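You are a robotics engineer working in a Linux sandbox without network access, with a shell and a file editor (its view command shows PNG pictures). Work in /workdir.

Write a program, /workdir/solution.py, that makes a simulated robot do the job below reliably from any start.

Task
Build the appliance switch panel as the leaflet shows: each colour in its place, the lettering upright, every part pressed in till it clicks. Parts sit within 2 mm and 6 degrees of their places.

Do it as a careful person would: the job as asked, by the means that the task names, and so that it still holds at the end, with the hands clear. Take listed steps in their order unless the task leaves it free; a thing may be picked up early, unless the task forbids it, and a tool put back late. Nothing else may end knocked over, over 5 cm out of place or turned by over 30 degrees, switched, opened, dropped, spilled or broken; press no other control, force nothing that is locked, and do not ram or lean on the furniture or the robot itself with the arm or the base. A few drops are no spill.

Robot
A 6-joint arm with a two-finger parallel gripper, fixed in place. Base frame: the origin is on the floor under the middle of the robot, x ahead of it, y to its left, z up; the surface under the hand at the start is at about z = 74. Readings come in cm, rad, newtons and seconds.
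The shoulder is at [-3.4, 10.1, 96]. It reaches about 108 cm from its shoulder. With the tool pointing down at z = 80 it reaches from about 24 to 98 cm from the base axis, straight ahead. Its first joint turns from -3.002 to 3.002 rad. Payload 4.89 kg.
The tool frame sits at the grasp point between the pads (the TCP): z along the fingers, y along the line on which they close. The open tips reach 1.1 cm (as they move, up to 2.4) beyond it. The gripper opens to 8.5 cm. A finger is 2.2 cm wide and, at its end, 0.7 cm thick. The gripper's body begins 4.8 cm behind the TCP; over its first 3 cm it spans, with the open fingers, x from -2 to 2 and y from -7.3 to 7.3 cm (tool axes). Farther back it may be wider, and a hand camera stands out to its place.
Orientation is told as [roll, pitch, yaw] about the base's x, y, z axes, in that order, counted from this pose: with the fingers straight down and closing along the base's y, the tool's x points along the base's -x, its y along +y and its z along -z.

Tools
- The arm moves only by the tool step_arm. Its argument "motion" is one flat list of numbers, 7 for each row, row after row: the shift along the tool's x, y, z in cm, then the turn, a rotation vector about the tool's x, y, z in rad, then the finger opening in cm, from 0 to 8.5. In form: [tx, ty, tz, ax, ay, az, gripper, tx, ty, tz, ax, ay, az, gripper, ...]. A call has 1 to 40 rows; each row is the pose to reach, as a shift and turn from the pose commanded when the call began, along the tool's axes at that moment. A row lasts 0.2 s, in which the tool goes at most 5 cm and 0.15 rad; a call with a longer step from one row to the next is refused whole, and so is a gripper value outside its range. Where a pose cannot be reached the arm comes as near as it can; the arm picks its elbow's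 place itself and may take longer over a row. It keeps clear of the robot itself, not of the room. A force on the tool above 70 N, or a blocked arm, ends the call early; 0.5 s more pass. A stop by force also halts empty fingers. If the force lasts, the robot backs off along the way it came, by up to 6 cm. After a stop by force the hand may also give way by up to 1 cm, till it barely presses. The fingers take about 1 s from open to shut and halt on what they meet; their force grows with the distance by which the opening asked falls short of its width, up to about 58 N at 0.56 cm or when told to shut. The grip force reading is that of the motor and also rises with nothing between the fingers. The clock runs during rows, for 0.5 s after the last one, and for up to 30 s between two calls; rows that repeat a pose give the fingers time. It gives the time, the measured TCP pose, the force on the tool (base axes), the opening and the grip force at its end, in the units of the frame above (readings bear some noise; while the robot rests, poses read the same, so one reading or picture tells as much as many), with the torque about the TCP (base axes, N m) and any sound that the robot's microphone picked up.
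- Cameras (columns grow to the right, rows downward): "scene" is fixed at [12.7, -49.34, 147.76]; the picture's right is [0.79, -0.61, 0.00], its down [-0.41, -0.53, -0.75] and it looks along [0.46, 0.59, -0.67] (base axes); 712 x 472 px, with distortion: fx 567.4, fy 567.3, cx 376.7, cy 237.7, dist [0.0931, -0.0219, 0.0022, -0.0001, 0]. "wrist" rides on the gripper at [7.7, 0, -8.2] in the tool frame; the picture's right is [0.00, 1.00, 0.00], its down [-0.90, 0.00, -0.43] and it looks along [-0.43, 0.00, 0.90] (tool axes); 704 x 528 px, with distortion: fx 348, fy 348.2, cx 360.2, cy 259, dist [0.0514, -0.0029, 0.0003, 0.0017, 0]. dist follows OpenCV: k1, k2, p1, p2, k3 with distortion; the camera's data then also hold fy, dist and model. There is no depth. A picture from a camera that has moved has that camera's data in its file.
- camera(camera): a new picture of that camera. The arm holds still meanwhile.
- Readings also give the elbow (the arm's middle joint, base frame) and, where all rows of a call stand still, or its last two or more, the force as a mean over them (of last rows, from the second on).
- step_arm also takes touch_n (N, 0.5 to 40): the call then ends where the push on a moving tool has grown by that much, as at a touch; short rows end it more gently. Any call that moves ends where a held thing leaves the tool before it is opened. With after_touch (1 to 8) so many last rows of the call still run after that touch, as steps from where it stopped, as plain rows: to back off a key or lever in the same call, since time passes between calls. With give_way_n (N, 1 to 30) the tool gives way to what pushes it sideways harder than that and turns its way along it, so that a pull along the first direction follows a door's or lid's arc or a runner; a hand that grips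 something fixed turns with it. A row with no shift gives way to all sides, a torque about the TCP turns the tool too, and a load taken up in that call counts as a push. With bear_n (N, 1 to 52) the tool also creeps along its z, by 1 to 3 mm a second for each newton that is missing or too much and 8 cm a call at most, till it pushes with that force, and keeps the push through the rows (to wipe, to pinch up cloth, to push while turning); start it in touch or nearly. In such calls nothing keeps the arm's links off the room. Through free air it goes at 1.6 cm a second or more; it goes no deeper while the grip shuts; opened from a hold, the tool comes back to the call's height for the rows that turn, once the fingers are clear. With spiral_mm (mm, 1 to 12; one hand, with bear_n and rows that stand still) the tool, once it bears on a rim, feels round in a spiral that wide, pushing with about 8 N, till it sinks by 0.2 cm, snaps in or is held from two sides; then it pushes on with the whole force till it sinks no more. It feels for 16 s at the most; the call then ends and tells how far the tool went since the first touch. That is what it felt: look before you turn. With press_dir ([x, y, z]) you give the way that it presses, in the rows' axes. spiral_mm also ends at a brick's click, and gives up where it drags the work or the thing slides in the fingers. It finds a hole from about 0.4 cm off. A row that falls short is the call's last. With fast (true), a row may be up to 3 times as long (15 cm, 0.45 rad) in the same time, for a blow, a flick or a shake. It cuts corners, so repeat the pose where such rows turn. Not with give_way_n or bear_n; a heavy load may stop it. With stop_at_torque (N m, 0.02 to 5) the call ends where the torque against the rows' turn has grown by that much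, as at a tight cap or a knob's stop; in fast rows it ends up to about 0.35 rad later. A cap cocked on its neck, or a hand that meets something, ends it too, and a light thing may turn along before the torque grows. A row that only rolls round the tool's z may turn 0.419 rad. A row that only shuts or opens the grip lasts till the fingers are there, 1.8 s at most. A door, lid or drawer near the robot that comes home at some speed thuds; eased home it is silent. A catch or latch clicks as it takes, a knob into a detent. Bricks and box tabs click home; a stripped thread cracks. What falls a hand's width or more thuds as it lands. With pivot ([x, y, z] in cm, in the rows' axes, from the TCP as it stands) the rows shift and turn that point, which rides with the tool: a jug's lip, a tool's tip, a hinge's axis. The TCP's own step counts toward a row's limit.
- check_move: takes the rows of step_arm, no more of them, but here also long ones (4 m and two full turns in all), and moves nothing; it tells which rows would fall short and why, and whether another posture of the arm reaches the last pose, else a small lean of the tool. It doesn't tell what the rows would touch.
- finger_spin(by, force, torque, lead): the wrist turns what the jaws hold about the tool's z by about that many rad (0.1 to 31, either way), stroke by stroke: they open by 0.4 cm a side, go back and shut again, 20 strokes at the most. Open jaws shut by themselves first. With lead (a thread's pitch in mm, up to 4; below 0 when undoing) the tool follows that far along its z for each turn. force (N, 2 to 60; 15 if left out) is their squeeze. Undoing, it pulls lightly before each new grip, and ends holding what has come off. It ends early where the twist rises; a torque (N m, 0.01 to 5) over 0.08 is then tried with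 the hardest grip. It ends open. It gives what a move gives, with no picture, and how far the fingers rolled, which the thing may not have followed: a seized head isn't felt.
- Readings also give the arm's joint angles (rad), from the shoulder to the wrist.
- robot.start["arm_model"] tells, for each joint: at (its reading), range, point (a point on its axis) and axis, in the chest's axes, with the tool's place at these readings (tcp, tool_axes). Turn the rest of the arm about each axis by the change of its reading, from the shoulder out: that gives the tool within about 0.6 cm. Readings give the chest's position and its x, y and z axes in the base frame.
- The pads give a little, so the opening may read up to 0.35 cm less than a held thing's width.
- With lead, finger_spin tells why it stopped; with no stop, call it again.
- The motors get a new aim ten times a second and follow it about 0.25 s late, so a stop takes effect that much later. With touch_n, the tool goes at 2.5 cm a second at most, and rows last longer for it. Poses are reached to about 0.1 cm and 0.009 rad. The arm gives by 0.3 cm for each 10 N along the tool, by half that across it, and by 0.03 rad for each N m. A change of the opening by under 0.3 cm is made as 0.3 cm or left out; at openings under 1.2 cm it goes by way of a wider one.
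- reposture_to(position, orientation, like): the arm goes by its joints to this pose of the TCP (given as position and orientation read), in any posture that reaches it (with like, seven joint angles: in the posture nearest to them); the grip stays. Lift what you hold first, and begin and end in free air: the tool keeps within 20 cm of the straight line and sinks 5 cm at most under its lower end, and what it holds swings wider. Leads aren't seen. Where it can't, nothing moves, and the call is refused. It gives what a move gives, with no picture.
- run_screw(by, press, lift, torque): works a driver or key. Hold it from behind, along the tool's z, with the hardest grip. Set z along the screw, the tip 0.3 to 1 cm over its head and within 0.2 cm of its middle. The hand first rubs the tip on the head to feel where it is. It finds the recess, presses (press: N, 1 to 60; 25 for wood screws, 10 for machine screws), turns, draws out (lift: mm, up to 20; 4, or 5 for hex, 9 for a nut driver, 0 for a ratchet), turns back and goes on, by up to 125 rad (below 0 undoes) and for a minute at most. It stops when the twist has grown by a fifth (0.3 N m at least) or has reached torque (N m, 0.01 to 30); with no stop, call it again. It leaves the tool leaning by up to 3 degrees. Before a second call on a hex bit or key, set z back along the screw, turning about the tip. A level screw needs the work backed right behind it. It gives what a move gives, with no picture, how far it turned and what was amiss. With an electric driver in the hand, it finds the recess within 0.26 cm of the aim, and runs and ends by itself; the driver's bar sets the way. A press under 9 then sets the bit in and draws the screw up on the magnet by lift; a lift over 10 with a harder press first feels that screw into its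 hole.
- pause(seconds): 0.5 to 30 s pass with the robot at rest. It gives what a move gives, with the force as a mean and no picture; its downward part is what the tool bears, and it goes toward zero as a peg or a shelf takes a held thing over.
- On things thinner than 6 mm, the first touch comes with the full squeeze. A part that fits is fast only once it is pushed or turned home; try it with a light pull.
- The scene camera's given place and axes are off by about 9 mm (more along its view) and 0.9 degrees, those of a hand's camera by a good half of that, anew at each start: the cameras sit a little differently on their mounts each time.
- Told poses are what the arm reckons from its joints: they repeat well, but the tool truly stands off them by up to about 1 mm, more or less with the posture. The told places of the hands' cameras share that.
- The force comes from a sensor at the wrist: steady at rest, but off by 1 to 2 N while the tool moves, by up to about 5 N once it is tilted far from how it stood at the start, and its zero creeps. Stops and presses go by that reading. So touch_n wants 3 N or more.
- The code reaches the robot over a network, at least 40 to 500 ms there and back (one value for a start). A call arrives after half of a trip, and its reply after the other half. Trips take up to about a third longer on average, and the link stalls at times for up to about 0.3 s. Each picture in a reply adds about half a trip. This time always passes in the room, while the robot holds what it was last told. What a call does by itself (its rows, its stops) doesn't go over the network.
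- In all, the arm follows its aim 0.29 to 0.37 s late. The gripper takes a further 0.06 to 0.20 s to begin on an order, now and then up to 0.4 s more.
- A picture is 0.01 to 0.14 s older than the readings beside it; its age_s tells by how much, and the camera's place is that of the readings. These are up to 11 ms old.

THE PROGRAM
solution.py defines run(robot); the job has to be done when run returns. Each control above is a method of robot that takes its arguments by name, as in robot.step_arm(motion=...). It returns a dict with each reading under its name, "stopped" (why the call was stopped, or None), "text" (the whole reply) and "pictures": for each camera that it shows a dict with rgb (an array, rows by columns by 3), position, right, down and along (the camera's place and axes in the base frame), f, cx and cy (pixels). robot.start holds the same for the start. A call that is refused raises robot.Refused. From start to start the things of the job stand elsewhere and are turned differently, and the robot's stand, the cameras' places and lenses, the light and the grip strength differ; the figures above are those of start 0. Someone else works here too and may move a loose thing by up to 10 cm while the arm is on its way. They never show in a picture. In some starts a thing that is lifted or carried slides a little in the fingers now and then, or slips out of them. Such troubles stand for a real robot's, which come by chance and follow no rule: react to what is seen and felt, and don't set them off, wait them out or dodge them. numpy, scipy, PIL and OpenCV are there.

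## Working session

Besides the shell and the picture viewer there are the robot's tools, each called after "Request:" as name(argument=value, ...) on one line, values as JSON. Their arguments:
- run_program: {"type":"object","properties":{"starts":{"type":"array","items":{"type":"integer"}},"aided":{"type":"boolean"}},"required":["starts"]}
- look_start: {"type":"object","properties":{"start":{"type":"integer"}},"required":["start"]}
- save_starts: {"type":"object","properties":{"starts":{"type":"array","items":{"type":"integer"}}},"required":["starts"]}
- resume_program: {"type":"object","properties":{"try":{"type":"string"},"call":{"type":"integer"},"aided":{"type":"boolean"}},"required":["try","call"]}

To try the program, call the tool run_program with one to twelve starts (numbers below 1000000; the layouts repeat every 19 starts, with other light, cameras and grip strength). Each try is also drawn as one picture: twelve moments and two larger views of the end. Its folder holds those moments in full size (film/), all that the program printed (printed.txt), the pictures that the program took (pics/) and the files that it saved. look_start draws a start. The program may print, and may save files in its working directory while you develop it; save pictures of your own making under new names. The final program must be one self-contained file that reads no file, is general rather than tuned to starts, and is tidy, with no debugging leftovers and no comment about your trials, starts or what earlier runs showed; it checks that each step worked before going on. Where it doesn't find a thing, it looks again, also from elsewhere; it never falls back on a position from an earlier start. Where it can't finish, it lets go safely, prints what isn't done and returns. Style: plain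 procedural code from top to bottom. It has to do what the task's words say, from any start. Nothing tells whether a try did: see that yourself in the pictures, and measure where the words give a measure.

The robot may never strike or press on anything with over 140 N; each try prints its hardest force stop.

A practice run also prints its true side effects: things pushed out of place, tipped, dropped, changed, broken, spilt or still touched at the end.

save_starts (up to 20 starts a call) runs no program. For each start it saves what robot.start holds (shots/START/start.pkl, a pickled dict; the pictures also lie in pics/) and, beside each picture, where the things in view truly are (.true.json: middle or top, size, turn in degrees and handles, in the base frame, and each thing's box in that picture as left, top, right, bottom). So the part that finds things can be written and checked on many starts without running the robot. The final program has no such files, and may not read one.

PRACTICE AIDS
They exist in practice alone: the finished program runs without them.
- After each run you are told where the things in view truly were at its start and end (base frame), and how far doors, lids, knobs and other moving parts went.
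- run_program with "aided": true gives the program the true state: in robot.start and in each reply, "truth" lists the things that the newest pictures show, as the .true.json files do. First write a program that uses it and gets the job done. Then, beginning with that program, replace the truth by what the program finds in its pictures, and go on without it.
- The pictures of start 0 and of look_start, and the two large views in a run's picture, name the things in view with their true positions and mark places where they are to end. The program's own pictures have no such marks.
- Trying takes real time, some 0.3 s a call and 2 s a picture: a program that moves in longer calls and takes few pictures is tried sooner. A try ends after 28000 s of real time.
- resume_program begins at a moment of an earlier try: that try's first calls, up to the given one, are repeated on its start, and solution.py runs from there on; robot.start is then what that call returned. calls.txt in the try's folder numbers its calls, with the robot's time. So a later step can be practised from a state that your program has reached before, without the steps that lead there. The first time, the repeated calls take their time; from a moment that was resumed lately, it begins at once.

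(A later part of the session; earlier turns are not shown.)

View /tmp/m.png

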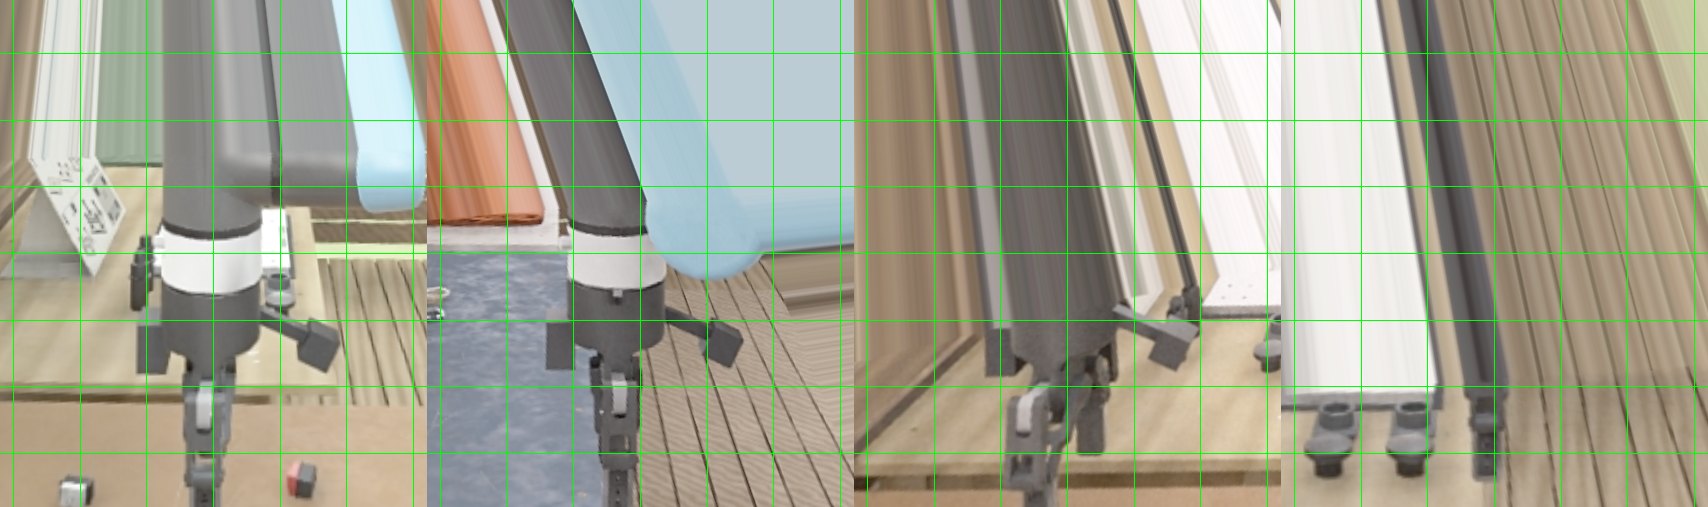

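```bash
cd /workdir; mkdir -p src; cat > src/a_math.py <<'EOF'
import cv2
import numpy as np
from scipy.optimize import linear_sum_assignment
from scipy.spatial.transform import Rotation

# Lengths are in cm, angles in rad, forces in N. A pose is a 4x4 matrix.
X, Y, Z = np.eye(3)
DOWN = np.diag([-1.0, 1.0, -1.0])
DEG = np.pi / 180

state = {}


class Stuck(Exception):
    """A step that cannot be carried out."""


# ---------------------------------------------------------------- geometry

def rot(vector):
    return cv2.Rodrigues(np.array(vector, float))[0]


def rotvec(R):
    return Rotation.from_matrix(R).as_rotvec()


def pose(p=(0, 0, 0), R=np.eye(3)):
    T = np.eye(4)
    T[:3, :3], T[:3, 3] = R, p
    return T


def inv(T):
    return pose(-T[:3, :3].T @ T[:3, 3], T[:3, :3].T)


def apply(T, points):
    return np.asarray(points) @ T[:3, :3].T + T[:3, 3]


def shifted(T, by):
    return pose(T[:3, 3] + by, T[:3, :3])


def nudged(T, v):
    """T moved by v[:3] and turned about its own origin by v[3:], in base axes."""
    return pose(T[:3, 3] + v[:3], rot(v[3:]) @ T[:3, :3])


def difference(A, B):
    """The nudge that takes pose B to pose A."""
    return np.r_[A[:3, 3] - B[:3, 3], rotvec(A[:3, :3] @ B[:3, :3].T)]


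def norm(v):
    return np.linalg.norm(v, axis=-1)


def unit(v):
    return v / np.maximum(norm(v), 1e-12)[..., None]


def wrap(angle):
    return (angle + np.pi) % (2 * np.pi) - np.pi


def lattice(*axes):
    return np.stack(np.meshgrid(*axes, indexing="ij"), -1).reshape(-1, len(axes)).astype(float)


EOF
cat > src/c_arm.py <<'EOF'
# ---------------------------------------------------------------- the arm

def read_arm_model(start):
    model = start["arm_model"]
    chest = pose(start["chest position"], np.array(start["chest axes"]).T)
    used = [i for i, axis in enumerate(model["axis"]) if any(axis)]
    state["arm"] = {
        "at": np.array(model["at"])[used],
        "range": np.array(model["range"])[used],
        "points": apply(chest, np.array(model["point"])[used]),
        "axes": unit(np.array(model["axis"])[used] @ chest[:3, :3].T),
        "tool": reported_pose(start),
    }


def forward(q):
    """The tool's pose, and each joint's point and axis, at joint angles q."""
    arm, T, points, axes = state["arm"], np.eye(4), [], []
    for turn, point, axis in zip(q - arm["at"], arm["points"], arm["axes"]):
        points.append(T[:3, :3] @ point + T[:3, 3])
        axes.append(T[:3, :3] @ axis)
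        R = rot(axis * turn)
        T = T @ pose(point - R @ point, R)
    return T @ arm["tool"], np.array(points), np.array(axes)


def bearing(p):
    offset = p - state["arm"]["points"][0]
    return np.arctan2(offset[1], offset[0])


def lean_and_yaw(T):
    """The tool's lean (a level rotation vector) and its yaw, unwrapped about the wrist's middle."""
    axis = np.cross(-Z, T[:3, 2])
    lean = unit(axis) * np.arctan2(norm(axis), -T[2, 2])
    R = rot(-lean) @ T[:3, :3] @ DOWN
    middle = bearing(T[:3, 3]) - 0.25
    return np.r_[lean[:2], middle + wrap(np.arctan2(R[1, 0], R[0, 0]) - middle)]


def joints_for(T):
    """Joint angles for a tool pose in the present posture, or None if out of easy reach."""
    arm = state["arm"]
    q = arm["at"].copy()
    q[0] += bearing(T[:3, 3]) - bearing(arm["tool"][:3, 3])
    q[5] += q[0] - arm["at"][0] - lean_and_yaw(T)[2] + lean_and_yaw(arm["tool"])[2]
    for _ in range(25):
        now, points, axes = forward(q)
        error = difference(T, now)
        if norm(error[:3]) < 0.05 and norm(error[3:]) < 0.002:
            low, high = arm["range"].T
            free = (q > low + 0.12).all() and (q < high - 0.12).all()
            return q if free and q[2] > 0.25 and np.sin(q[4]) > 0.35 else None
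        J = np.c_[np.cross(axes, now[:3, 3] - points), 30 * axes].T
        step = np.linalg.solve(J.T @ J + 0.5 * np.eye(6), J.T @ (error * [1, 1, 1, 30, 30, 30]))
        q = q + step / max(1, np.abs(step).max() / 0.4)
    return None


def reported_pose(reply):
    return pose(reply["position"], Rotation.from_euler("xyz", reply["orientation"]).as_matrix() @ DOWN)


def between(A, B, step, turn=0.13):
    """Evenly spaced poses from A (left out) to B."""
    a, b = lean_and_yaw(A), lean_and_yaw(B)
    way = B[:3, 3] - A[:3, 3]
    count = max(1, int(np.ceil(max(norm(way) / step, norm(b - a) / turn))))
    poses = []
    for share in np.arange(1, count + 1) / count:
        c = a + (b - a) * share
        poses.append(pose(A[:3, 3] + way * share, rot([c[0], c[1], 0]) @ rot(Z * c[2]) @ DOWN))
    return poses


def move(*targets, opening=None, step=4.0, **options):
    """Takes the tool through the target poses; returns False if it was stopped on the way."""
    if opening is not None:
        state["opening"] = float(np.clip(opening, 0, 8.5))
    rows = []
    for target in targets:
        rows += between(rows[-1] if rows else state["aim"], target, step)
    for first in range(0, len(rows), 40):
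        part, origin = rows[first:first + 40], state["aim"]
        motion = []
        for row in part:
            local = inv(origin) @ row
            motion += [*local[:3, 3], *rotvec(local[:3, :3]), state["opening"]]
        reply = state["robot"].step_arm(motion=[float(v) for v in motion], **options)
        state.update(reply=reply, tool=reported_pose(reply), aim=part[-1])
        state["heard"] += str(reply.get("heard", "")) + " "
        if reply["stopped"] or "bear_n" in options:
            state["aim"] = state["tool"]
            return not reply["stopped"]
    return True


def settle(target, **options):
    """Brings the measured pose onto the target by small corrections in free air."""
    for _ in range(4):
        error = difference(target, state["tool"])
        if norm(error[:3]) < 0.035 and norm(error[3:]) < 0.004:
            break
        state["aim"] = state["tool"]
        if not move(target, target, **options):
            return False
    return True


EOF
cat > dev/collect.py <<'EOF'
import pickle
def view_pose(target,dist,yaw,pitch):
    R=rot(Z*yaw)@rot(Y*pitch)@DOWN
    return pose(target,R@state['mount'][:3,:3])@pose([0,0,-dist])@inv(state['mount'])
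def run(robot):
    state.update(robot=robot,heard='',opening=8.5,tool=reported_pose(robot.start)); state['aim']=state['tool']; read_arm_model(robot.start)
    c=robot.start['pictures']['wrist']; state['mount']=inv(state['tool'])@pose(c['position'],np.c_[c['right'],c['down'],c['along']])
    out=[]
    def shot(name,T):
        z=max(T[2,3],state['aim'][2,3],88); A=state['aim'].copy(); A[2,3]=z; B=T.copy(); B[2,3]=z
        if not move(A,B,T,T): print(name,state['reply']['text'])
        r=robot.camera(camera='wrist'); c=r['pictures']['wrist']; c['rgb']=cv2.imencode('.png',c['rgb'])[1]
        out.append((name,c,state['tool'],state['reply']['truth']))
    shot('over',pose([48,5,112],rot(Y*10*DEG)@DOWN))
    tr=robot.start['truth']; g=[t for t in tr if t['name']=='grid frame'][0]['centre']; B=np.array([g[0]+1,g[1]-30,74])
    for yaw,pitch,dist in [(0,0,27),(90,0,19),(150,8,24),(0,28,21),(-90,0,19),(-45,-20,22)]:
        T=view_pose(B+[0,0,3],dist,yaw*DEG,pitch*DEG)
        if joints_for(T) is None: print('no',yaw,pitch); continue
        shot('cal',T)
    for x,y in [(-16,-36),(-16,-12),(-16,12),(-16,36),(13,36),(13,12),(13,-12),(13,-36)]:
        t=B+[x,y,0]
        for pitch in (15,8,0,-8,-16):
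            T=view_pose(t,34,bearing(t)*0.5,pitch*DEG)
            if joints_for(T) is not None: shot('survey',T); break
        else: print('no',x,y)
    rng=np.random.default_rng(int(robot.start['position'][0]*100))
    parts=[t for t in tr if 'grid' not in t['name'] and 'cover' not in t['name']]
    for t in sorted([parts[i] for i in rng.permutation(len(parts))[:8]],key=lambda t:t['centre'][1]):
        p=np.array(t['centre'])
        for pitch in (10,0,-10,-20):
            T=view_pose(p,20,bearing(p),pitch*DEG)
            if joints_for(T) is not None and T[0,3]<B[0]+17: shot('near',T); break
    pickle.dump(dict(shots=out,start={k:v for k,v in robot.start.items() if k!='pictures'},mount=state['mount'],B=B),open('data.pkl','wb'))
EOF
cat src/a_math.py src/c_arm.py dev/collect.py > solution.py; df -h . | tail -1
```

```text
/dev/vda        252G  1.7G   80G   3% /
```

Request:
run_program(starts=[1,5], aided=true)

```text
start 1: the program ran to its end; ended at 69 s after 46 calls; force stops 0; side effects: none; picture: runs/006_start1/film.png
truly, at the start (base frame, cm): cable grommet middle [69.8, 29.7, 75.0], turned 85.0 degrees; cable grommet middle [84.8, 24.8, 75.0], turned 105.0 degrees; earth terminal block middle [89.5, 24.6, 74.7], turned -55.0 degrees; neutral terminal block middle [58.1, 26.4, 74.7], turned 125.0 degrees; grid frame middle [71.5, 46.0, 75.6], turned -90.0 degrees; oven switch module middle [62.3, -13.1, 75.2], turned -106.0 degrees; hob switch module middle [72.8, -16.4, 75.2], turned -90.0 degrees; fridge switch module middle [60.1, 0.4, 75.2], turned 32.0 degrees; dishwasher switch module middle [87.1, 16.7, 75.2], turned -21.0 degrees; dimmer module middle [53.8, 11.5, 75.2], turned 72.0 degrees; fan module middle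 [52.8, -21.3, 75.2], turned 72.0 degrees; microwave switch module middle [75.1, -26.8, 75.2], turned -164.0 degrees; fuse module middle [81.9, 32.2, 75.2], turned 0.0 degrees; cover plate middle [88.5, -7.0, 75.6], turned -90.0 degrees; fuse carrier middle [56.7, 21.4, 74.9], turned -42.0 degrees; control knob middle [74.8, 33.8, 74.7], turned -154.0 degrees
truly, at the end (base frame, cm): cable grommet middle [69.8, 29.7, 75.0], turned 85.0 degrees; cable grommet middle [84.8, 24.8, 75.0], turned 105.0 degrees; earth terminal block middle [89.5, 24.6, 74.7], turned -55.0 degrees; neutral terminal block middle [58.1, 26.4, 74.7], turned 125.0 degrees; grid frame middle [71.5, 46.0, 75.6], turned -90.0 degrees; oven switch module middle [62.3, -13.1, 75.2], turned -106.0 degrees; hob switch module middle [72.8, -16.4, 75.2], turned -90.0 degrees; fridge switch module middle [60.1, 0.4, 75.2], turned 32.0 degrees; dishwasher switch module middle [87.1, 16.7, 75.2], turned -21.0 degrees; dimmer module middle [53.8, 11.5, 75.2], turned 72.0 degrees; fan module middle [52.8, -21.3, 75.2], turned 72.0 degrees; microwave switch module middle [75.1, -26.8, 75.2], turned -164.0 degrees; fuse module middle [81.9, 32.2, 75.2], turned 0.0 degrees; cover plate middle [88.5, -7.0, 75.6], turned -90.0 degrees; fuse carrier middle [56.7, 21.4, 74.9], turned -42.0 degrees; control knob middle [74.8, 33.8, 74.7], turned -154.0 degrees

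start 5: the program ran to its end; ended at 74 s after 46 calls; force stops 0; side effects: none; picture: runs/006_start5/film.png
truly, at the start (base frame, cm): cable grommet middle [86.0, 39.1, 75.0], turned -94.0 degrees; cable grommet middle [45.8, 1.6, 75.0], turned -81.0 degrees; earth terminal block middle [55.1, 7.8, 74.7], turned -63.0 degrees; neutral terminal block middle [93.3, 36.4, 74.7], turned 4.0 degrees; grid frame middle [66.5, 31.0, 75.6], turned -90.0 degrees; oven switch module middle [81.9, -36.7, 75.2], turned -62.0 degrees; hob switch module middle [63.3, -17.9, 75.2], turned 25.0 degrees; fridge switch module middle [71.6, -27.9, 75.2], turned -49.0 degrees; dishwasher switch module middle [43.5, -24.3, 75.2], turned 48.0 degrees; dimmer module middle [63.9, -39.8, 75.2], turned 7.0 degrees; fan module middle [73.5, -42.1, 75.2], turned 119.0 degrees; microwave switch module middle [57.9, -32.5, 75.2], turned -11.0 degrees; fuse module middle [55.4, -17.1, 75.2], turned -75.0 degrees; cover plate middle [83.5, -22.0, 75.6], turned -90.0 degrees; fuse carrier middle [70.2, 20.0, 74.9], turned -69.0 degrees; control knob middle [78.0, 19.1, 74.7], turned -15.0 degrees
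truly, at the end (base frame, cm): cable grommet middle [86.0, 39.1, 75.0], turned -94.0 degrees; cable grommet middle [45.8, 1.6, 75.0], turned -81.0 degrees; earth terminal block middle [55.1, 7.8, 74.7], turned -63.0 degrees; neutral terminal block middle [93.3, 36.4, 74.7], turned 4.0 degrees; grid frame middle [66.5, 31.0, 75.6], turned -90.0 degrees; oven switch module middle [81.9, -36.7, 75.2], turned -62.0 degrees; hob switch module middle [63.3, -17.9, 75.2], turned 25.0 degrees; dimmer module middle [63.9, -39.8, 75.2], turned 7.0 degrees; fan module middle [73.5, -42.1, 75.2], turned 119.0 degrees; fuse module middle [55.4, -17.1, 75.2], turned -75.0 degrees; cover plate middle [83.5, -22.0, 75.6], turned -90.0 degrees; fuse carrier middle [70.2, 20.0, 74.9], turned -69.0 degrees; control knob middle [78.0, 19.1, 74.7], turned -15.0 degrees; control knob middle [81.6, 9.2, 74.7], turned -110.0 degrees; leaflet middle [100.2, 10.0, 87.3], turned -94.0 degrees
```

```bash
cd /workdir && ls -la . src dev runs && cat src/a_math.py src/c_arm.py dev/collect.py
```

```text
.:
total 40
drwxr-xr-x  8 agent agent 4096 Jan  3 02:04 .
drwxr-xr-x 22 root  root  4096 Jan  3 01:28 ..
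drwxr-xr-x  2 agent agent 4096 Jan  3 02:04 dev
drwxr-xr-x  2 agent agent 4096 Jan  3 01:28 pics
drwxr-xr-x  8 agent agent 4096 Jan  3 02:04 runs
drwxr-xr-x 21 agent agent 4096 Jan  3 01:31 shots
-rw-r--r--  1 agent agent 7993 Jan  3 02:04 solution.py
drwxr-xr-x  2 agent agent 4096 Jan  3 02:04 src
drwxr-xr-x  3 agent agent 4096 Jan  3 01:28 start0

dev:
total 68
drwxr-xr-x 2 agent agent 4096 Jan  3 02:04 .
drwxr-xr-x 8 agent agent 4096 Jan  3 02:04 ..
-rw-r--r-- 1 agent agent 2277 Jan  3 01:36 base.py
-rw-r--r-- 1 agent agent 2134 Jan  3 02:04 collect.py
-rw-r--r-- 1 agent agent  737 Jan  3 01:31 e1.py
-rw-r--r-- 1 agent agent 1623 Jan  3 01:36 e2.py
-rw-r--r-- 1 agent agent 3566 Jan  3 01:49 e3.py
-rw-r--r-- 1 agent agent  975 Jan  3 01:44 g1.py
-rw-r--r-- 1 agent agent 1461 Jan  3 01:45 g2.py
-rw-r--r-- 1 agent agent 1453 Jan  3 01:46 g3.py
-rw-r--r-- 1 agent agent 1125 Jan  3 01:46 g4.py
-rw-r--r-- 1 agent agent 2923 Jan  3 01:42 geo.py
-rw-r--r-- 1 agent agent  684 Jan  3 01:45 he.pkl
-rw-r--r-- 1 agent agent  520 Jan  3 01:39 mont.py
-rw-r--r-- 1 agent agent  965 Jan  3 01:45 tri.py
-rw-r--r-- 1 agent agent 4755 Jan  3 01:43 vis.py

runs:
total 32
drwxr-xr-x 8 agent agent 4096 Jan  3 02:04 .
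drwxr-xr-x 8 agent agent 4096 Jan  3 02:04 ..
drwxr-xr-x 4 agent agent 4096 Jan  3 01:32 002_start0
drwxr-xr-x 4 agent agent 4096 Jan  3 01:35 003_start0
drwxr-xr-x 4 agent agent 4096 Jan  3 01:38 004_start0
drwxr-xr-x 4 agent agent 4096 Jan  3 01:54 005_start0
drwxr-xr-x 4 agent agent 4096 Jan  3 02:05 006_start1
drwxr-xr-x 4 agent agent 4096 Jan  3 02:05 006_start5

src:
total 20
drwxr-xr-x 2 agent agent 4096 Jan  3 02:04 .
drwxr-xr-x 8 agent agent 4096 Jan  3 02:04 ..
-rw-r--r-- 1 agent agent 1491 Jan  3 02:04 a_math.py
-rw-r--r-- 1 agent agent 4368 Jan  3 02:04 c_arm.py
import cv2
import numpy as np
from scipy.optimize import linear_sum_assignment
from scipy.spatial.transform import Rotation

# Lengths are in cm, angles in rad, forces in N. A pose is a 4x4 matrix.
X, Y, Z = np.eye(3)
DOWN = np.diag([-1.0, 1.0, -1.0])
DEG = np.pi / 180

state = {}


class Stuck(Exception):
    """A step that cannot be carried out."""


# ---------------------------------------------------------------- geometry

def rot(vector):
    return cv2.Rodrigues(np.array(vector, float))[0]


def rotvec(R):
    return Rotation.from_matrix(R).as_rotvec()


def pose(p=(0, 0, 0), R=np.eye(3)):
    T = np.eye(4)
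    T[:3, :3], T[:3, 3] = R, p
    return T


def inv(T):
    return pose(-T[:3, :3].T @ T[:3, 3], T[:3, :3].T)


def apply(T, points):
    return np.asarray(points) @ T[:3, :3].T + T[:3, 3]


def shifted(T, by):
    return pose(T[:3, 3] + by, T[:3, :3])


def nudged(T, v):
    """T moved by v[:3] and turned about its own origin by v[3:], in base axes."""
    return pose(T[:3, 3] + v[:3], rot(v[3:]) @ T[:3, :3])


def difference(A, B):
    """The nudge that takes pose B to pose A."""
    return np.r_[A[:3, 3] - B[:3, 3], rotvec(A[:3, :3] @ B[:3, :3].T)]


def norm(v):
    return np.linalg.norm(v, axis=-1)


def unit(v):
    return v / np.maximum(norm(v), 1e-12)[..., None]


def wrap(angle):
    return (angle + np.pi) % (2 * np.pi) - np.pi


def lattice(*axes):
    return np.stack(np.meshgrid(*axes, indexing="ij"), -1).reshape(-1, len(axes)).astype(float)


# ---------------------------------------------------------------- the arm

def read_arm_model(start):
    model = start["arm_model"]
    chest = pose(start["chest position"], np.array(start["chest axes"]).T)
    used = [i for i, axis in enumerate(model["axis"]) if any(axis)]
    state["arm"] = {
        "at": np.array(model["at"])[used],
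        "range": np.array(model["range"])[used],
        "points": apply(chest, np.array(model["point"])[used]),
        "axes": unit(np.array(model["axis"])[used] @ chest[:3, :3].T),
        "tool": reported_pose(start),
    }


def forward(q):
    """The tool's pose, and each joint's point and axis, at joint angles q."""
    arm, T, points, axes = state["arm"], np.eye(4), [], []
    for turn, point, axis in zip(q - arm["at"], arm["points"], arm["axes"]):
        points.append(T[:3, :3] @ point + T[:3, 3])
        axes.append(T[:3, :3] @ axis)
        R = rot(axis * turn)
        T = T @ pose(point - R @ point, R)
    return T @ arm["tool"], np.array(points), np.array(axes)


def bearing(p):
    offset = p - state["arm"]["points"][0]
    return np.arctan2(offset[1], offset[0])


def lean_and_yaw(T):
    """The tool's lean (a level rotation vector) and its yaw, unwrapped about the wrist's middle."""
    axis = np.cross(-Z, T[:3, 2])
    lean = unit(axis) * np.arctan2(norm(axis), -T[2, 2])
    R = rot(-lean) @ T[:3, :3] @ DOWN
    middle = bearing(T[:3, 3]) - 0.25
    return np.r_[lean[:2], middle + wrap(np.arctan2(R[1, 0], R[0, 0]) - middle)]


def joints_for(T):
    """Joint angles for a tool pose in the present posture, or None if out of easy reach."""
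    arm = state["arm"]
    q = arm["at"].copy()
    q[0] += bearing(T[:3, 3]) - bearing(arm["tool"][:3, 3])
    q[5] += q[0] - arm["at"][0] - lean_and_yaw(T)[2] + lean_and_yaw(arm["tool"])[2]
    for _ in range(25):
        now, points, axes = forward(q)
        error = difference(T, now)
        if norm(error[:3]) < 0.05 and norm(error[3:]) < 0.002:
            low, high = arm["range"].T
            free = (q > low + 0.12).all() and (q < high - 0.12).all()
            return q if free and q[2] > 0.25 and np.sin(q[4]) > 0.35 else None
        J = np.c_[np.cross(axes, now[:3, 3] - points), 30 * axes].T
        step = np.linalg.solve(J.T @ J + 0.5 * np.eye(6), J.T @ (error * [1, 1, 1, 30, 30, 30]))
        q = q + step / max(1, np.abs(step).max() / 0.4)
    return None


def reported_pose(reply):
    return pose(reply["position"], Rotation.from_euler("xyz", reply["orientation"]).as_matrix() @ DOWN)


def between(A, B, step, turn=0.13):
    """Evenly spaced poses from A (left out) to B."""
    a, b = lean_and_yaw(A), lean_and_yaw(B)
    way = B[:3, 3] - A[:3, 3]
    count = max(1, int(np.ceil(max(norm(way) / step, norm(b - a) / turn))))
    poses = []
    for share in np.arange(1, count + 1) / count:
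        c = a + (b - a) * share
        poses.append(pose(A[:3, 3] + way * share, rot([c[0], c[1], 0]) @ rot(Z * c[2]) @ DOWN))
    return poses


def move(*targets, opening=None, step=4.0, **options):
    """Takes the tool through the target poses; returns False if it was stopped on the way."""
    if opening is not None:
        state["opening"] = float(np.clip(opening, 0, 8.5))
    rows = []
    for target in targets:
        rows += between(rows[-1] if rows else state["aim"], target, step)
    for first in range(0, len(rows), 40):
        part, origin = rows[first:first + 40], state["aim"]
        motion = []
        for row in part:
            local = inv(origin) @ row
            motion += [*local[:3, 3], *rotvec(local[:3, :3]), state["opening"]]
        reply = state["robot"].step_arm(motion=[float(v) for v in motion], **options)
        state.update(reply=reply, tool=reported_pose(reply), aim=part[-1])
        state["heard"] += str(reply.get("heard", "")) + " "
        if reply["stopped"] or "bear_n" in options:
            state["aim"] = state["tool"]
            return not reply["stopped"]
    return True


def settle(target, **options):
    """Brings the measured pose onto the target by small corrections in free air."""
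    for _ in range(4):
        error = difference(target, state["tool"])
        if norm(error[:3]) < 0.035 and norm(error[3:]) < 0.004:
            break
        state["aim"] = state["tool"]
        if not move(target, target, **options):
            return False
    return True


import pickle
def view_pose(target,dist,yaw,pitch):
    R=rot(Z*yaw)@rot(Y*pitch)@DOWN
    return pose(target,R@state['mount'][:3,:3])@pose([0,0,-dist])@inv(state['mount'])
def run(robot):
    state.update(robot=robot,heard='',opening=8.5,tool=reported_pose(robot.start)); state['aim']=state['tool']; read_arm_model(robot.start)
    c=robot.start['pictures']['wrist']; state['mount']=inv(state['tool'])@pose(c['position'],np.c_[c['right'],c['down'],c['along']])
    out=[]
    def shot(name,T):
        z=max(T[2,3],state['aim'][2,3],88); A=state['aim'].copy(); A[2,3]=z; B=T.copy(); B[2,3]=z
        if not move(A,B,T,T): print(name,state['reply']['text'])
        r=robot.camera(camera='wrist'); c=r['pictures']['wrist']; c['rgb']=cv2.imencode('.png',c['rgb'])[1]
        out.append((name,c,state['tool'],state['reply']['truth']))
    shot('over',pose([48,5,112],rot(Y*10*DEG)@DOWN))
    tr=robot.start['truth']; g=[t for t in tr if t['name']=='grid frame'][0]['centre']; B=np.array([g[0]+1,g[1]-30,74])
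    for yaw,pitch,dist in [(0,0,27),(90,0,19),(150,8,24),(0,28,21),(-90,0,19),(-45,-20,22)]:
        T=view_pose(B+[0,0,3],dist,yaw*DEG,pitch*DEG)
        if joints_for(T) is None: print('no',yaw,pitch); continue
        shot('cal',T)
    for x,y in [(-16,-36),(-16,-12),(-16,12),(-16,36),(13,36),(13,12),(13,-12),(13,-36)]:
        t=B+[x,y,0]
        for pitch in (15,8,0,-8,-16):
            T=view_pose(t,34,bearing(t)*0.5,pitch*DEG)
            if joints_for(T) is not None: shot('survey',T); break
        else: print('no',x,y)
    rng=np.random.default_rng(int(robot.start['position'][0]*100))
    parts=[t for t in tr if 'grid' not in t['name'] and 'cover' not in t['name']]
    for t in sorted([parts[i] for i in rng.permutation(len(parts))[:8]],key=lambda t:t['centre'][1]):
        p=np.array(t['centre'])
        for pitch in (10,0,-10,-20):
            T=view_pose(p,20,bearing(p),pitch*DEG)
            if joints_for(T) is not None and T[0,3]<B[0]+17: shot('near',T); break
    pickle.dump(dict(shots=out,start={k:v for k,v in robot.start.items() if k!='pictures'},mount=state['mount'],B=B),open('data.pkl','wb'))
```

```bash
cd /workdir && cat dev/vis.py dev/mont.py; ls runs/006_start1 | head -30; cat shots/1/pics/*scene*.true.json | head -80
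```

```text
import numpy as np, cv2
from scipy.spatial.transform import Rotation
def rot(v): return cv2.Rodrigues(np.array(v,float))[0]
def rvec(R): return Rotation.from_matrix(R).as_rotvec()
def pose(p=(0,0,0),R=np.eye(3)):
    T=np.eye(4); T[:3,:3]=R; T[:3,3]=p; return T
def inv(T): return pose(-T[:3,:3].T@T[:3,3],T[:3,:3].T)
def apply(T,P): return P@T[:3,:3].T+T[:3,3]
def unit(v): return v/np.maximum(np.linalg.norm(v,axis=-1,keepdims=True),1e-12)
def twist(v): return pose(v[:3],rot(v[3:6]))

def solid(label,levels,at=(0,0)):
    """Convex solid; a level is (z, half_x, half_y) or (z, radius)."""
    rings=[]
    for z,*h in levels:
        if len(h)==2: ring=np.array([[1,1],[-1,1],[-1,-1],[1,-1]])*h
        else:
            a=np.arange(24)*np.pi/12; ring=h[0]*np.c_[np.cos(a),np.sin(a)]
        rings.append(np.c_[ring+at,np.full(len(ring),z)])
    V=np.array(rings,float); W=np.roll(V,-1,1); m,n=V.shape[:2]
    side=unit(np.cross((W-V)[:-1],V[1:]-V[:-1]))
    up=np.tile([0,0,1.],(1,n,1)); band=np.concatenate([-up,side,up])
    edges=np.concatenate([np.stack([V,W,band[:-1],band[1:]],2).reshape(-1,4,3),
        np.stack([V[:-1],V[1:],side,np.roll(side,1,1)],2).reshape(-1,4,3)])
    planes=np.vstack([np.c_[side.reshape(-1,3),(side*V[:-1]).sum(-1).ravel()],[0,0,-1,-V[0,0,2]],[0,0,1,V[-1,0,2]]])
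    return dict(label=label,corners=V.reshape(-1,3),edges=edges,planes=planes)
def block(label,x0,x1,y0,y1,z0,z1):
    h=(abs(x1-x0)/2,abs(y1-y0)/2)
    return solid(label,[(z0,*h),(z1,*h)],((x0+x1)/2,(y0+y1)/2))
def inside(s,P,margin=0): return (P@s['planes'][:,:3].T-s['planes'][:,3]<margin).all(1)
def shape(solids,gap,marks=(),keep=None):
    rows=[]
    for s in solids:
        for a,b,n1,n2 in s['edges']:
            n=max(1,int(np.linalg.norm(b-a)/gap))
            rows+=[(a+(b-a)*(i+.5)/n,unit(b-a),n1,n2) for i in range(n)]
    E=np.array(rows); ok=np.ones(len(E),bool)
    P,n1,n2=E[:,0],E[:,2],E[:,3]
    label=np.concatenate([[s['label']]*sum(max(1,int(np.linalg.norm(e[1]-e[0])/gap)) for e in s['edges']) for s in solids])
    for s in solids:
        for u in (n1-n2,n2-n1):
            ok&=~(inside(s,P+0.03*unit(u),-1e-3)&(label==s['label']))
    return dict(solids=solids,samples=E[ok])
def hidden(solids,P,eye):
    out=np.zeros(len(P),bool); D=eye-P
    for s in solids:
        N,c=s['planes'][:,:3],s['planes'][:,3]
        gap=c-0.015-P@N.T; rate=D@N.T; rate[np.abs(rate)<1e-9]=1e-9
        t=gap/rate
        out|=np.where(rate<0,t,0).max(1).clip(0)<np.where(rate>0,t,1).min(1).clip(None,1)
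    return out
def project(cam,X):
    z=np.maximum(X[...,2],0.5); x,y=X[...,0]/z,X[...,1]/z
    k1,k2,p1,p2,k3=cam['dist']; r=np.minimum(x*x+y*y,4); s=1+r*(k1+r*(k2+r*k3))
    return np.stack([cam['cx']+cam['f']*(x*s+2*p1*x*y+p2*(r+2*x*x)),cam['cy']+cam['fy']*(y*s+p1*(r+2*y*y)+2*p2*x*y)],-1)
def told(cam): return pose(cam['position'],np.c_[cam['right'],cam['down'],cam['along']])
def sample(img,uv):
    s=uv.shape[:-1]; m=uv.reshape(s[0],-1,2).astype(np.float32)
    return cv2.remap(img,m,None,cv2.INTER_LINEAR,borderMode=cv2.BORDER_REPLICATE).reshape(*s,*img.shape[2:])
def visible(cam,sh,M):
    """M: object -> camera. Returns points, normals in the picture."""
    E=sh['samples']; eye=inv(M)[:3,3]; v=unit(eye-E[:,0])
    a,b=(E[:,2]*v).sum(1),(E[:,3]*v).sum(1)
    ok=(a*b<0)|((a>0)&(b>0)&((E[:,2]*E[:,3]).sum(1)<0.85))
    E=E[ok]; E=E[~hidden(sh['solids'],E[:,0],eye)]
    uv=project(cam,apply(M,E[:,0])); t=unit(project(cam,apply(M,E[:,0]+0.01*E[:,1]))-uv)
    h,w=cam['rgb'].shape[:2]
    ok=(uv>6).all(1)&(uv<[w-7,h-7]).all(1)
    ok[ok]=cam['free'][uv[ok,1].astype(int),uv[ok,0].astype(int)]>0
    return E[ok,0],uv[ok],np.c_[-t[ok,1],t[ok,0]]
def find_edges(cam,uv,n,reach):
    s=np.arange(-reach*2-1.5,reach*2+1.6,0.5); t=np.c_[n[:,1],-n[:,0]]
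    line=uv[:,None]+s[None,:,None]*n[:,None]
    prof=sum(sample(cam['img'],line+k*t[:,None]) for k in(-1,0,1))/3
    g=np.linalg.norm(prof[:,2:]-prof[:,:-2],axis=2); s=s[1:-1]
    a,b,c=g[:,:-2],g[:,1:-1],g[:,2:]; s=s[1:-1]
    score=np.where((b>=a)&(b>c),np.sqrt(b)*np.exp(-0.5*(s/reach)**2),0)
    k=score.argmax(1); i=np.arange(len(k)); a,b,c=a[i,k],b[i,k],c[i,k]
    off=s[k]+0.25*(a-c)/np.minimum(a-2*b+c,-1e-6)
    return off,np.where(score[i,k]>0,np.clip((b-2)/12,0,1),0)
def prepare(cam):
    cam['img']=cv2.GaussianBlur(cam['rgb'].astype(np.float32),(0,0),0.7)
    return cam
def best_shift(cam,uv,n,span):
    img=cam['img']; gx=cv2.Sobel(img,cv2.CV_32F,1,0)/8; gy=cv2.Sobel(img,cv2.CV_32F,0,1)/8
    s=np.arange(-span,span+1); D=np.stack(np.meshgrid(s,s),-1).reshape(-1,2)
    at=uv[:,None]+D
    g=np.linalg.norm(sample(gx,at)*n[:,None,:1]+sample(gy,at)*n[:,None,1:],axis=2)
    score=np.sqrt(np.minimum(g,40)).mean(0)
    return D[score.argmax()],score.max()
import sys,pickle,cv2,numpy as np
def mont(ims,cols,out='/tmp/m.png'):
    ims=list(ims)
    while len(ims)%cols: ims.append(ims[0]*0)
    cv2.imwrite(out,np.vstack([np.hstack(ims[k:k+cols]) for k in range(0,len(ims),cols)]))
def load(f):
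    return pickle.load(open(f,'rb'))['pictures']['wrist']
def crop(f,cx,cy,w,h,s,gamma=1):
    im=load(f)['rgb'][...,::-1][cy-h//2:cy+h//2,cx-w//2:cx+w//2]
    im=(255*(im/255.)**gamma).astype('u1')
    return cv2.resize(im[::-1,::-1],None,fx=s,fy=s,interpolation=cv2.INTER_CUBIC)
calls.txt
data.pkl
film
film.png
pics
printed.txt
solution.py
{"time_s": 0.0, "things": [{"name": "cable grommet", "centre": [69.8, 29.7, 75.0], "size": [2.5, 2.5, 2.0], "yaw": 85.0, "tilt": 0, "foot_top_z": [74.0, 76.0], "box": [346, 181, 357, 193]}, {"name": "cable grommet", "centre": [84.8, 24.8, 75.0], "size": [2.5, 2.5, 2.0], "yaw": 105.0, "tilt": 0, "foot_top_z": [74.0, 76.0], "box": [413, 168, 423, 180]}, {"name": "earth terminal block", "centre": [89.5, 24.6, 74.7], "size": [4.0, 1.2, 1.4], "yaw": -55.0, "tilt": 0, "foot_top_z": [74.0, 75.4], "box": [425, 161, 444, 173]}, {"name": "neutral terminal block", "centre": [58.1, 26.4, 74.7], "size": [4.0, 1.2, 1.4], "yaw": 125.0, "tilt": 0, "foot_top_z": [74.0, 75.4], "box": [303, 212, 323, 225]}, {"name": "grid frame", "centre": [71.5, 46.0, 75.6], "size": [13.9, 13.9, 0.8], "yaw": -90.0, "tilt": 0, "foot_top_z": [75.2, 76.0], "box": [280, 118, 360, 171]}, {"name": "oven switch module", "centre": [62.3, -13.1, 75.2], "size": [2.5, 4.2, 3.4], "yaw": -106.0, "tilt": 87, "foot_top_z": [73.9, 76.5], "box": [435, 335, 462, 362]}, {"name": "hob switch module", "centre": [72.8, -16.4, 75.2], "size": [2.5, 4.2, 3.4], "yaw": -90.0, "tilt": 87, "foot_top_z": [73.9, 76.5], "box": [493, 319, 521, 346]}, {"name": "fridge switch module", "centre": [60.1, 0.4, 75.2], "size": [2.5, 4.2, 3.4], "yaw": 32.0, "tilt": 87, "foot_top_z": [73.9, 76.5], "box": [381, 286, 405, 311]}, {"name": "dishwasher switch module", "centre": [87.1, 16.7, 75.2], "size": [2.5, 4.2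, 3.4], "yaw": -21.0, "tilt": 87, "foot_top_z": [73.9, 76.5], "box": [439, 179, 459, 201]}, {"name": "dimmer module", "centre": [53.8, 11.5, 75.2], "size": [2.5, 4.2, 4.1], "yaw": 72.0, "tilt": 87, "foot_top_z": [73.9, 76.6], "box": [321, 261, 343, 284]}, {"name": "fan module", "centre": [52.8, -21.3, 75.2], "size": [2.5, 4.2, 4.1], "yaw": 72.0, "tilt": 87, "foot_top_z": [73.9, 76.6], "box": [420, 399, 448, 431]}, {"name": "microwave switch module", "centre": [75.1, -26.8, 75.2], "size": [2.5, 4.2, 3.4], "yaw": -164.0, "tilt": 87, "foot_top_z": [73.9, 76.5], "box": [544, 357, 575, 388]}, {"name": "fuse module", "centre": [81.9, 32.2, 75.2], "size": [2.5, 4.2, 3.1], "yaw": 0.0, "tilt": 87, "foot_top_z": [73.9, 76.5], "box": [380, 150, 399, 170]}, {"name": "cover plate", "centre": [88.5, -7.0, 75.6], "size": [15.0, 15.0, 0.8], "yaw": -90.0, "tilt": 0, "foot_top_z": [75.2, 75.9], "box": [477, 216, 588, 302]}, {"name": "fuse carrier", "centre": [56.7, 21.4, 74.9], "size": [1.6, 2.4, 1.9], "yaw": -42.0, "tilt": 0, "foot_top_z": [74.0, 75.9], "box": [314, 229, 324, 243]}, {"name": "control knob", "centre": [74.8, 33.8, 74.7], "size": [2.1, 2.1, 1.4], "yaw": -154.0, "tilt": 0, "foot_top_z": [74.0, 75.4], "box": [355, 164, 364, 175]}]}
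```

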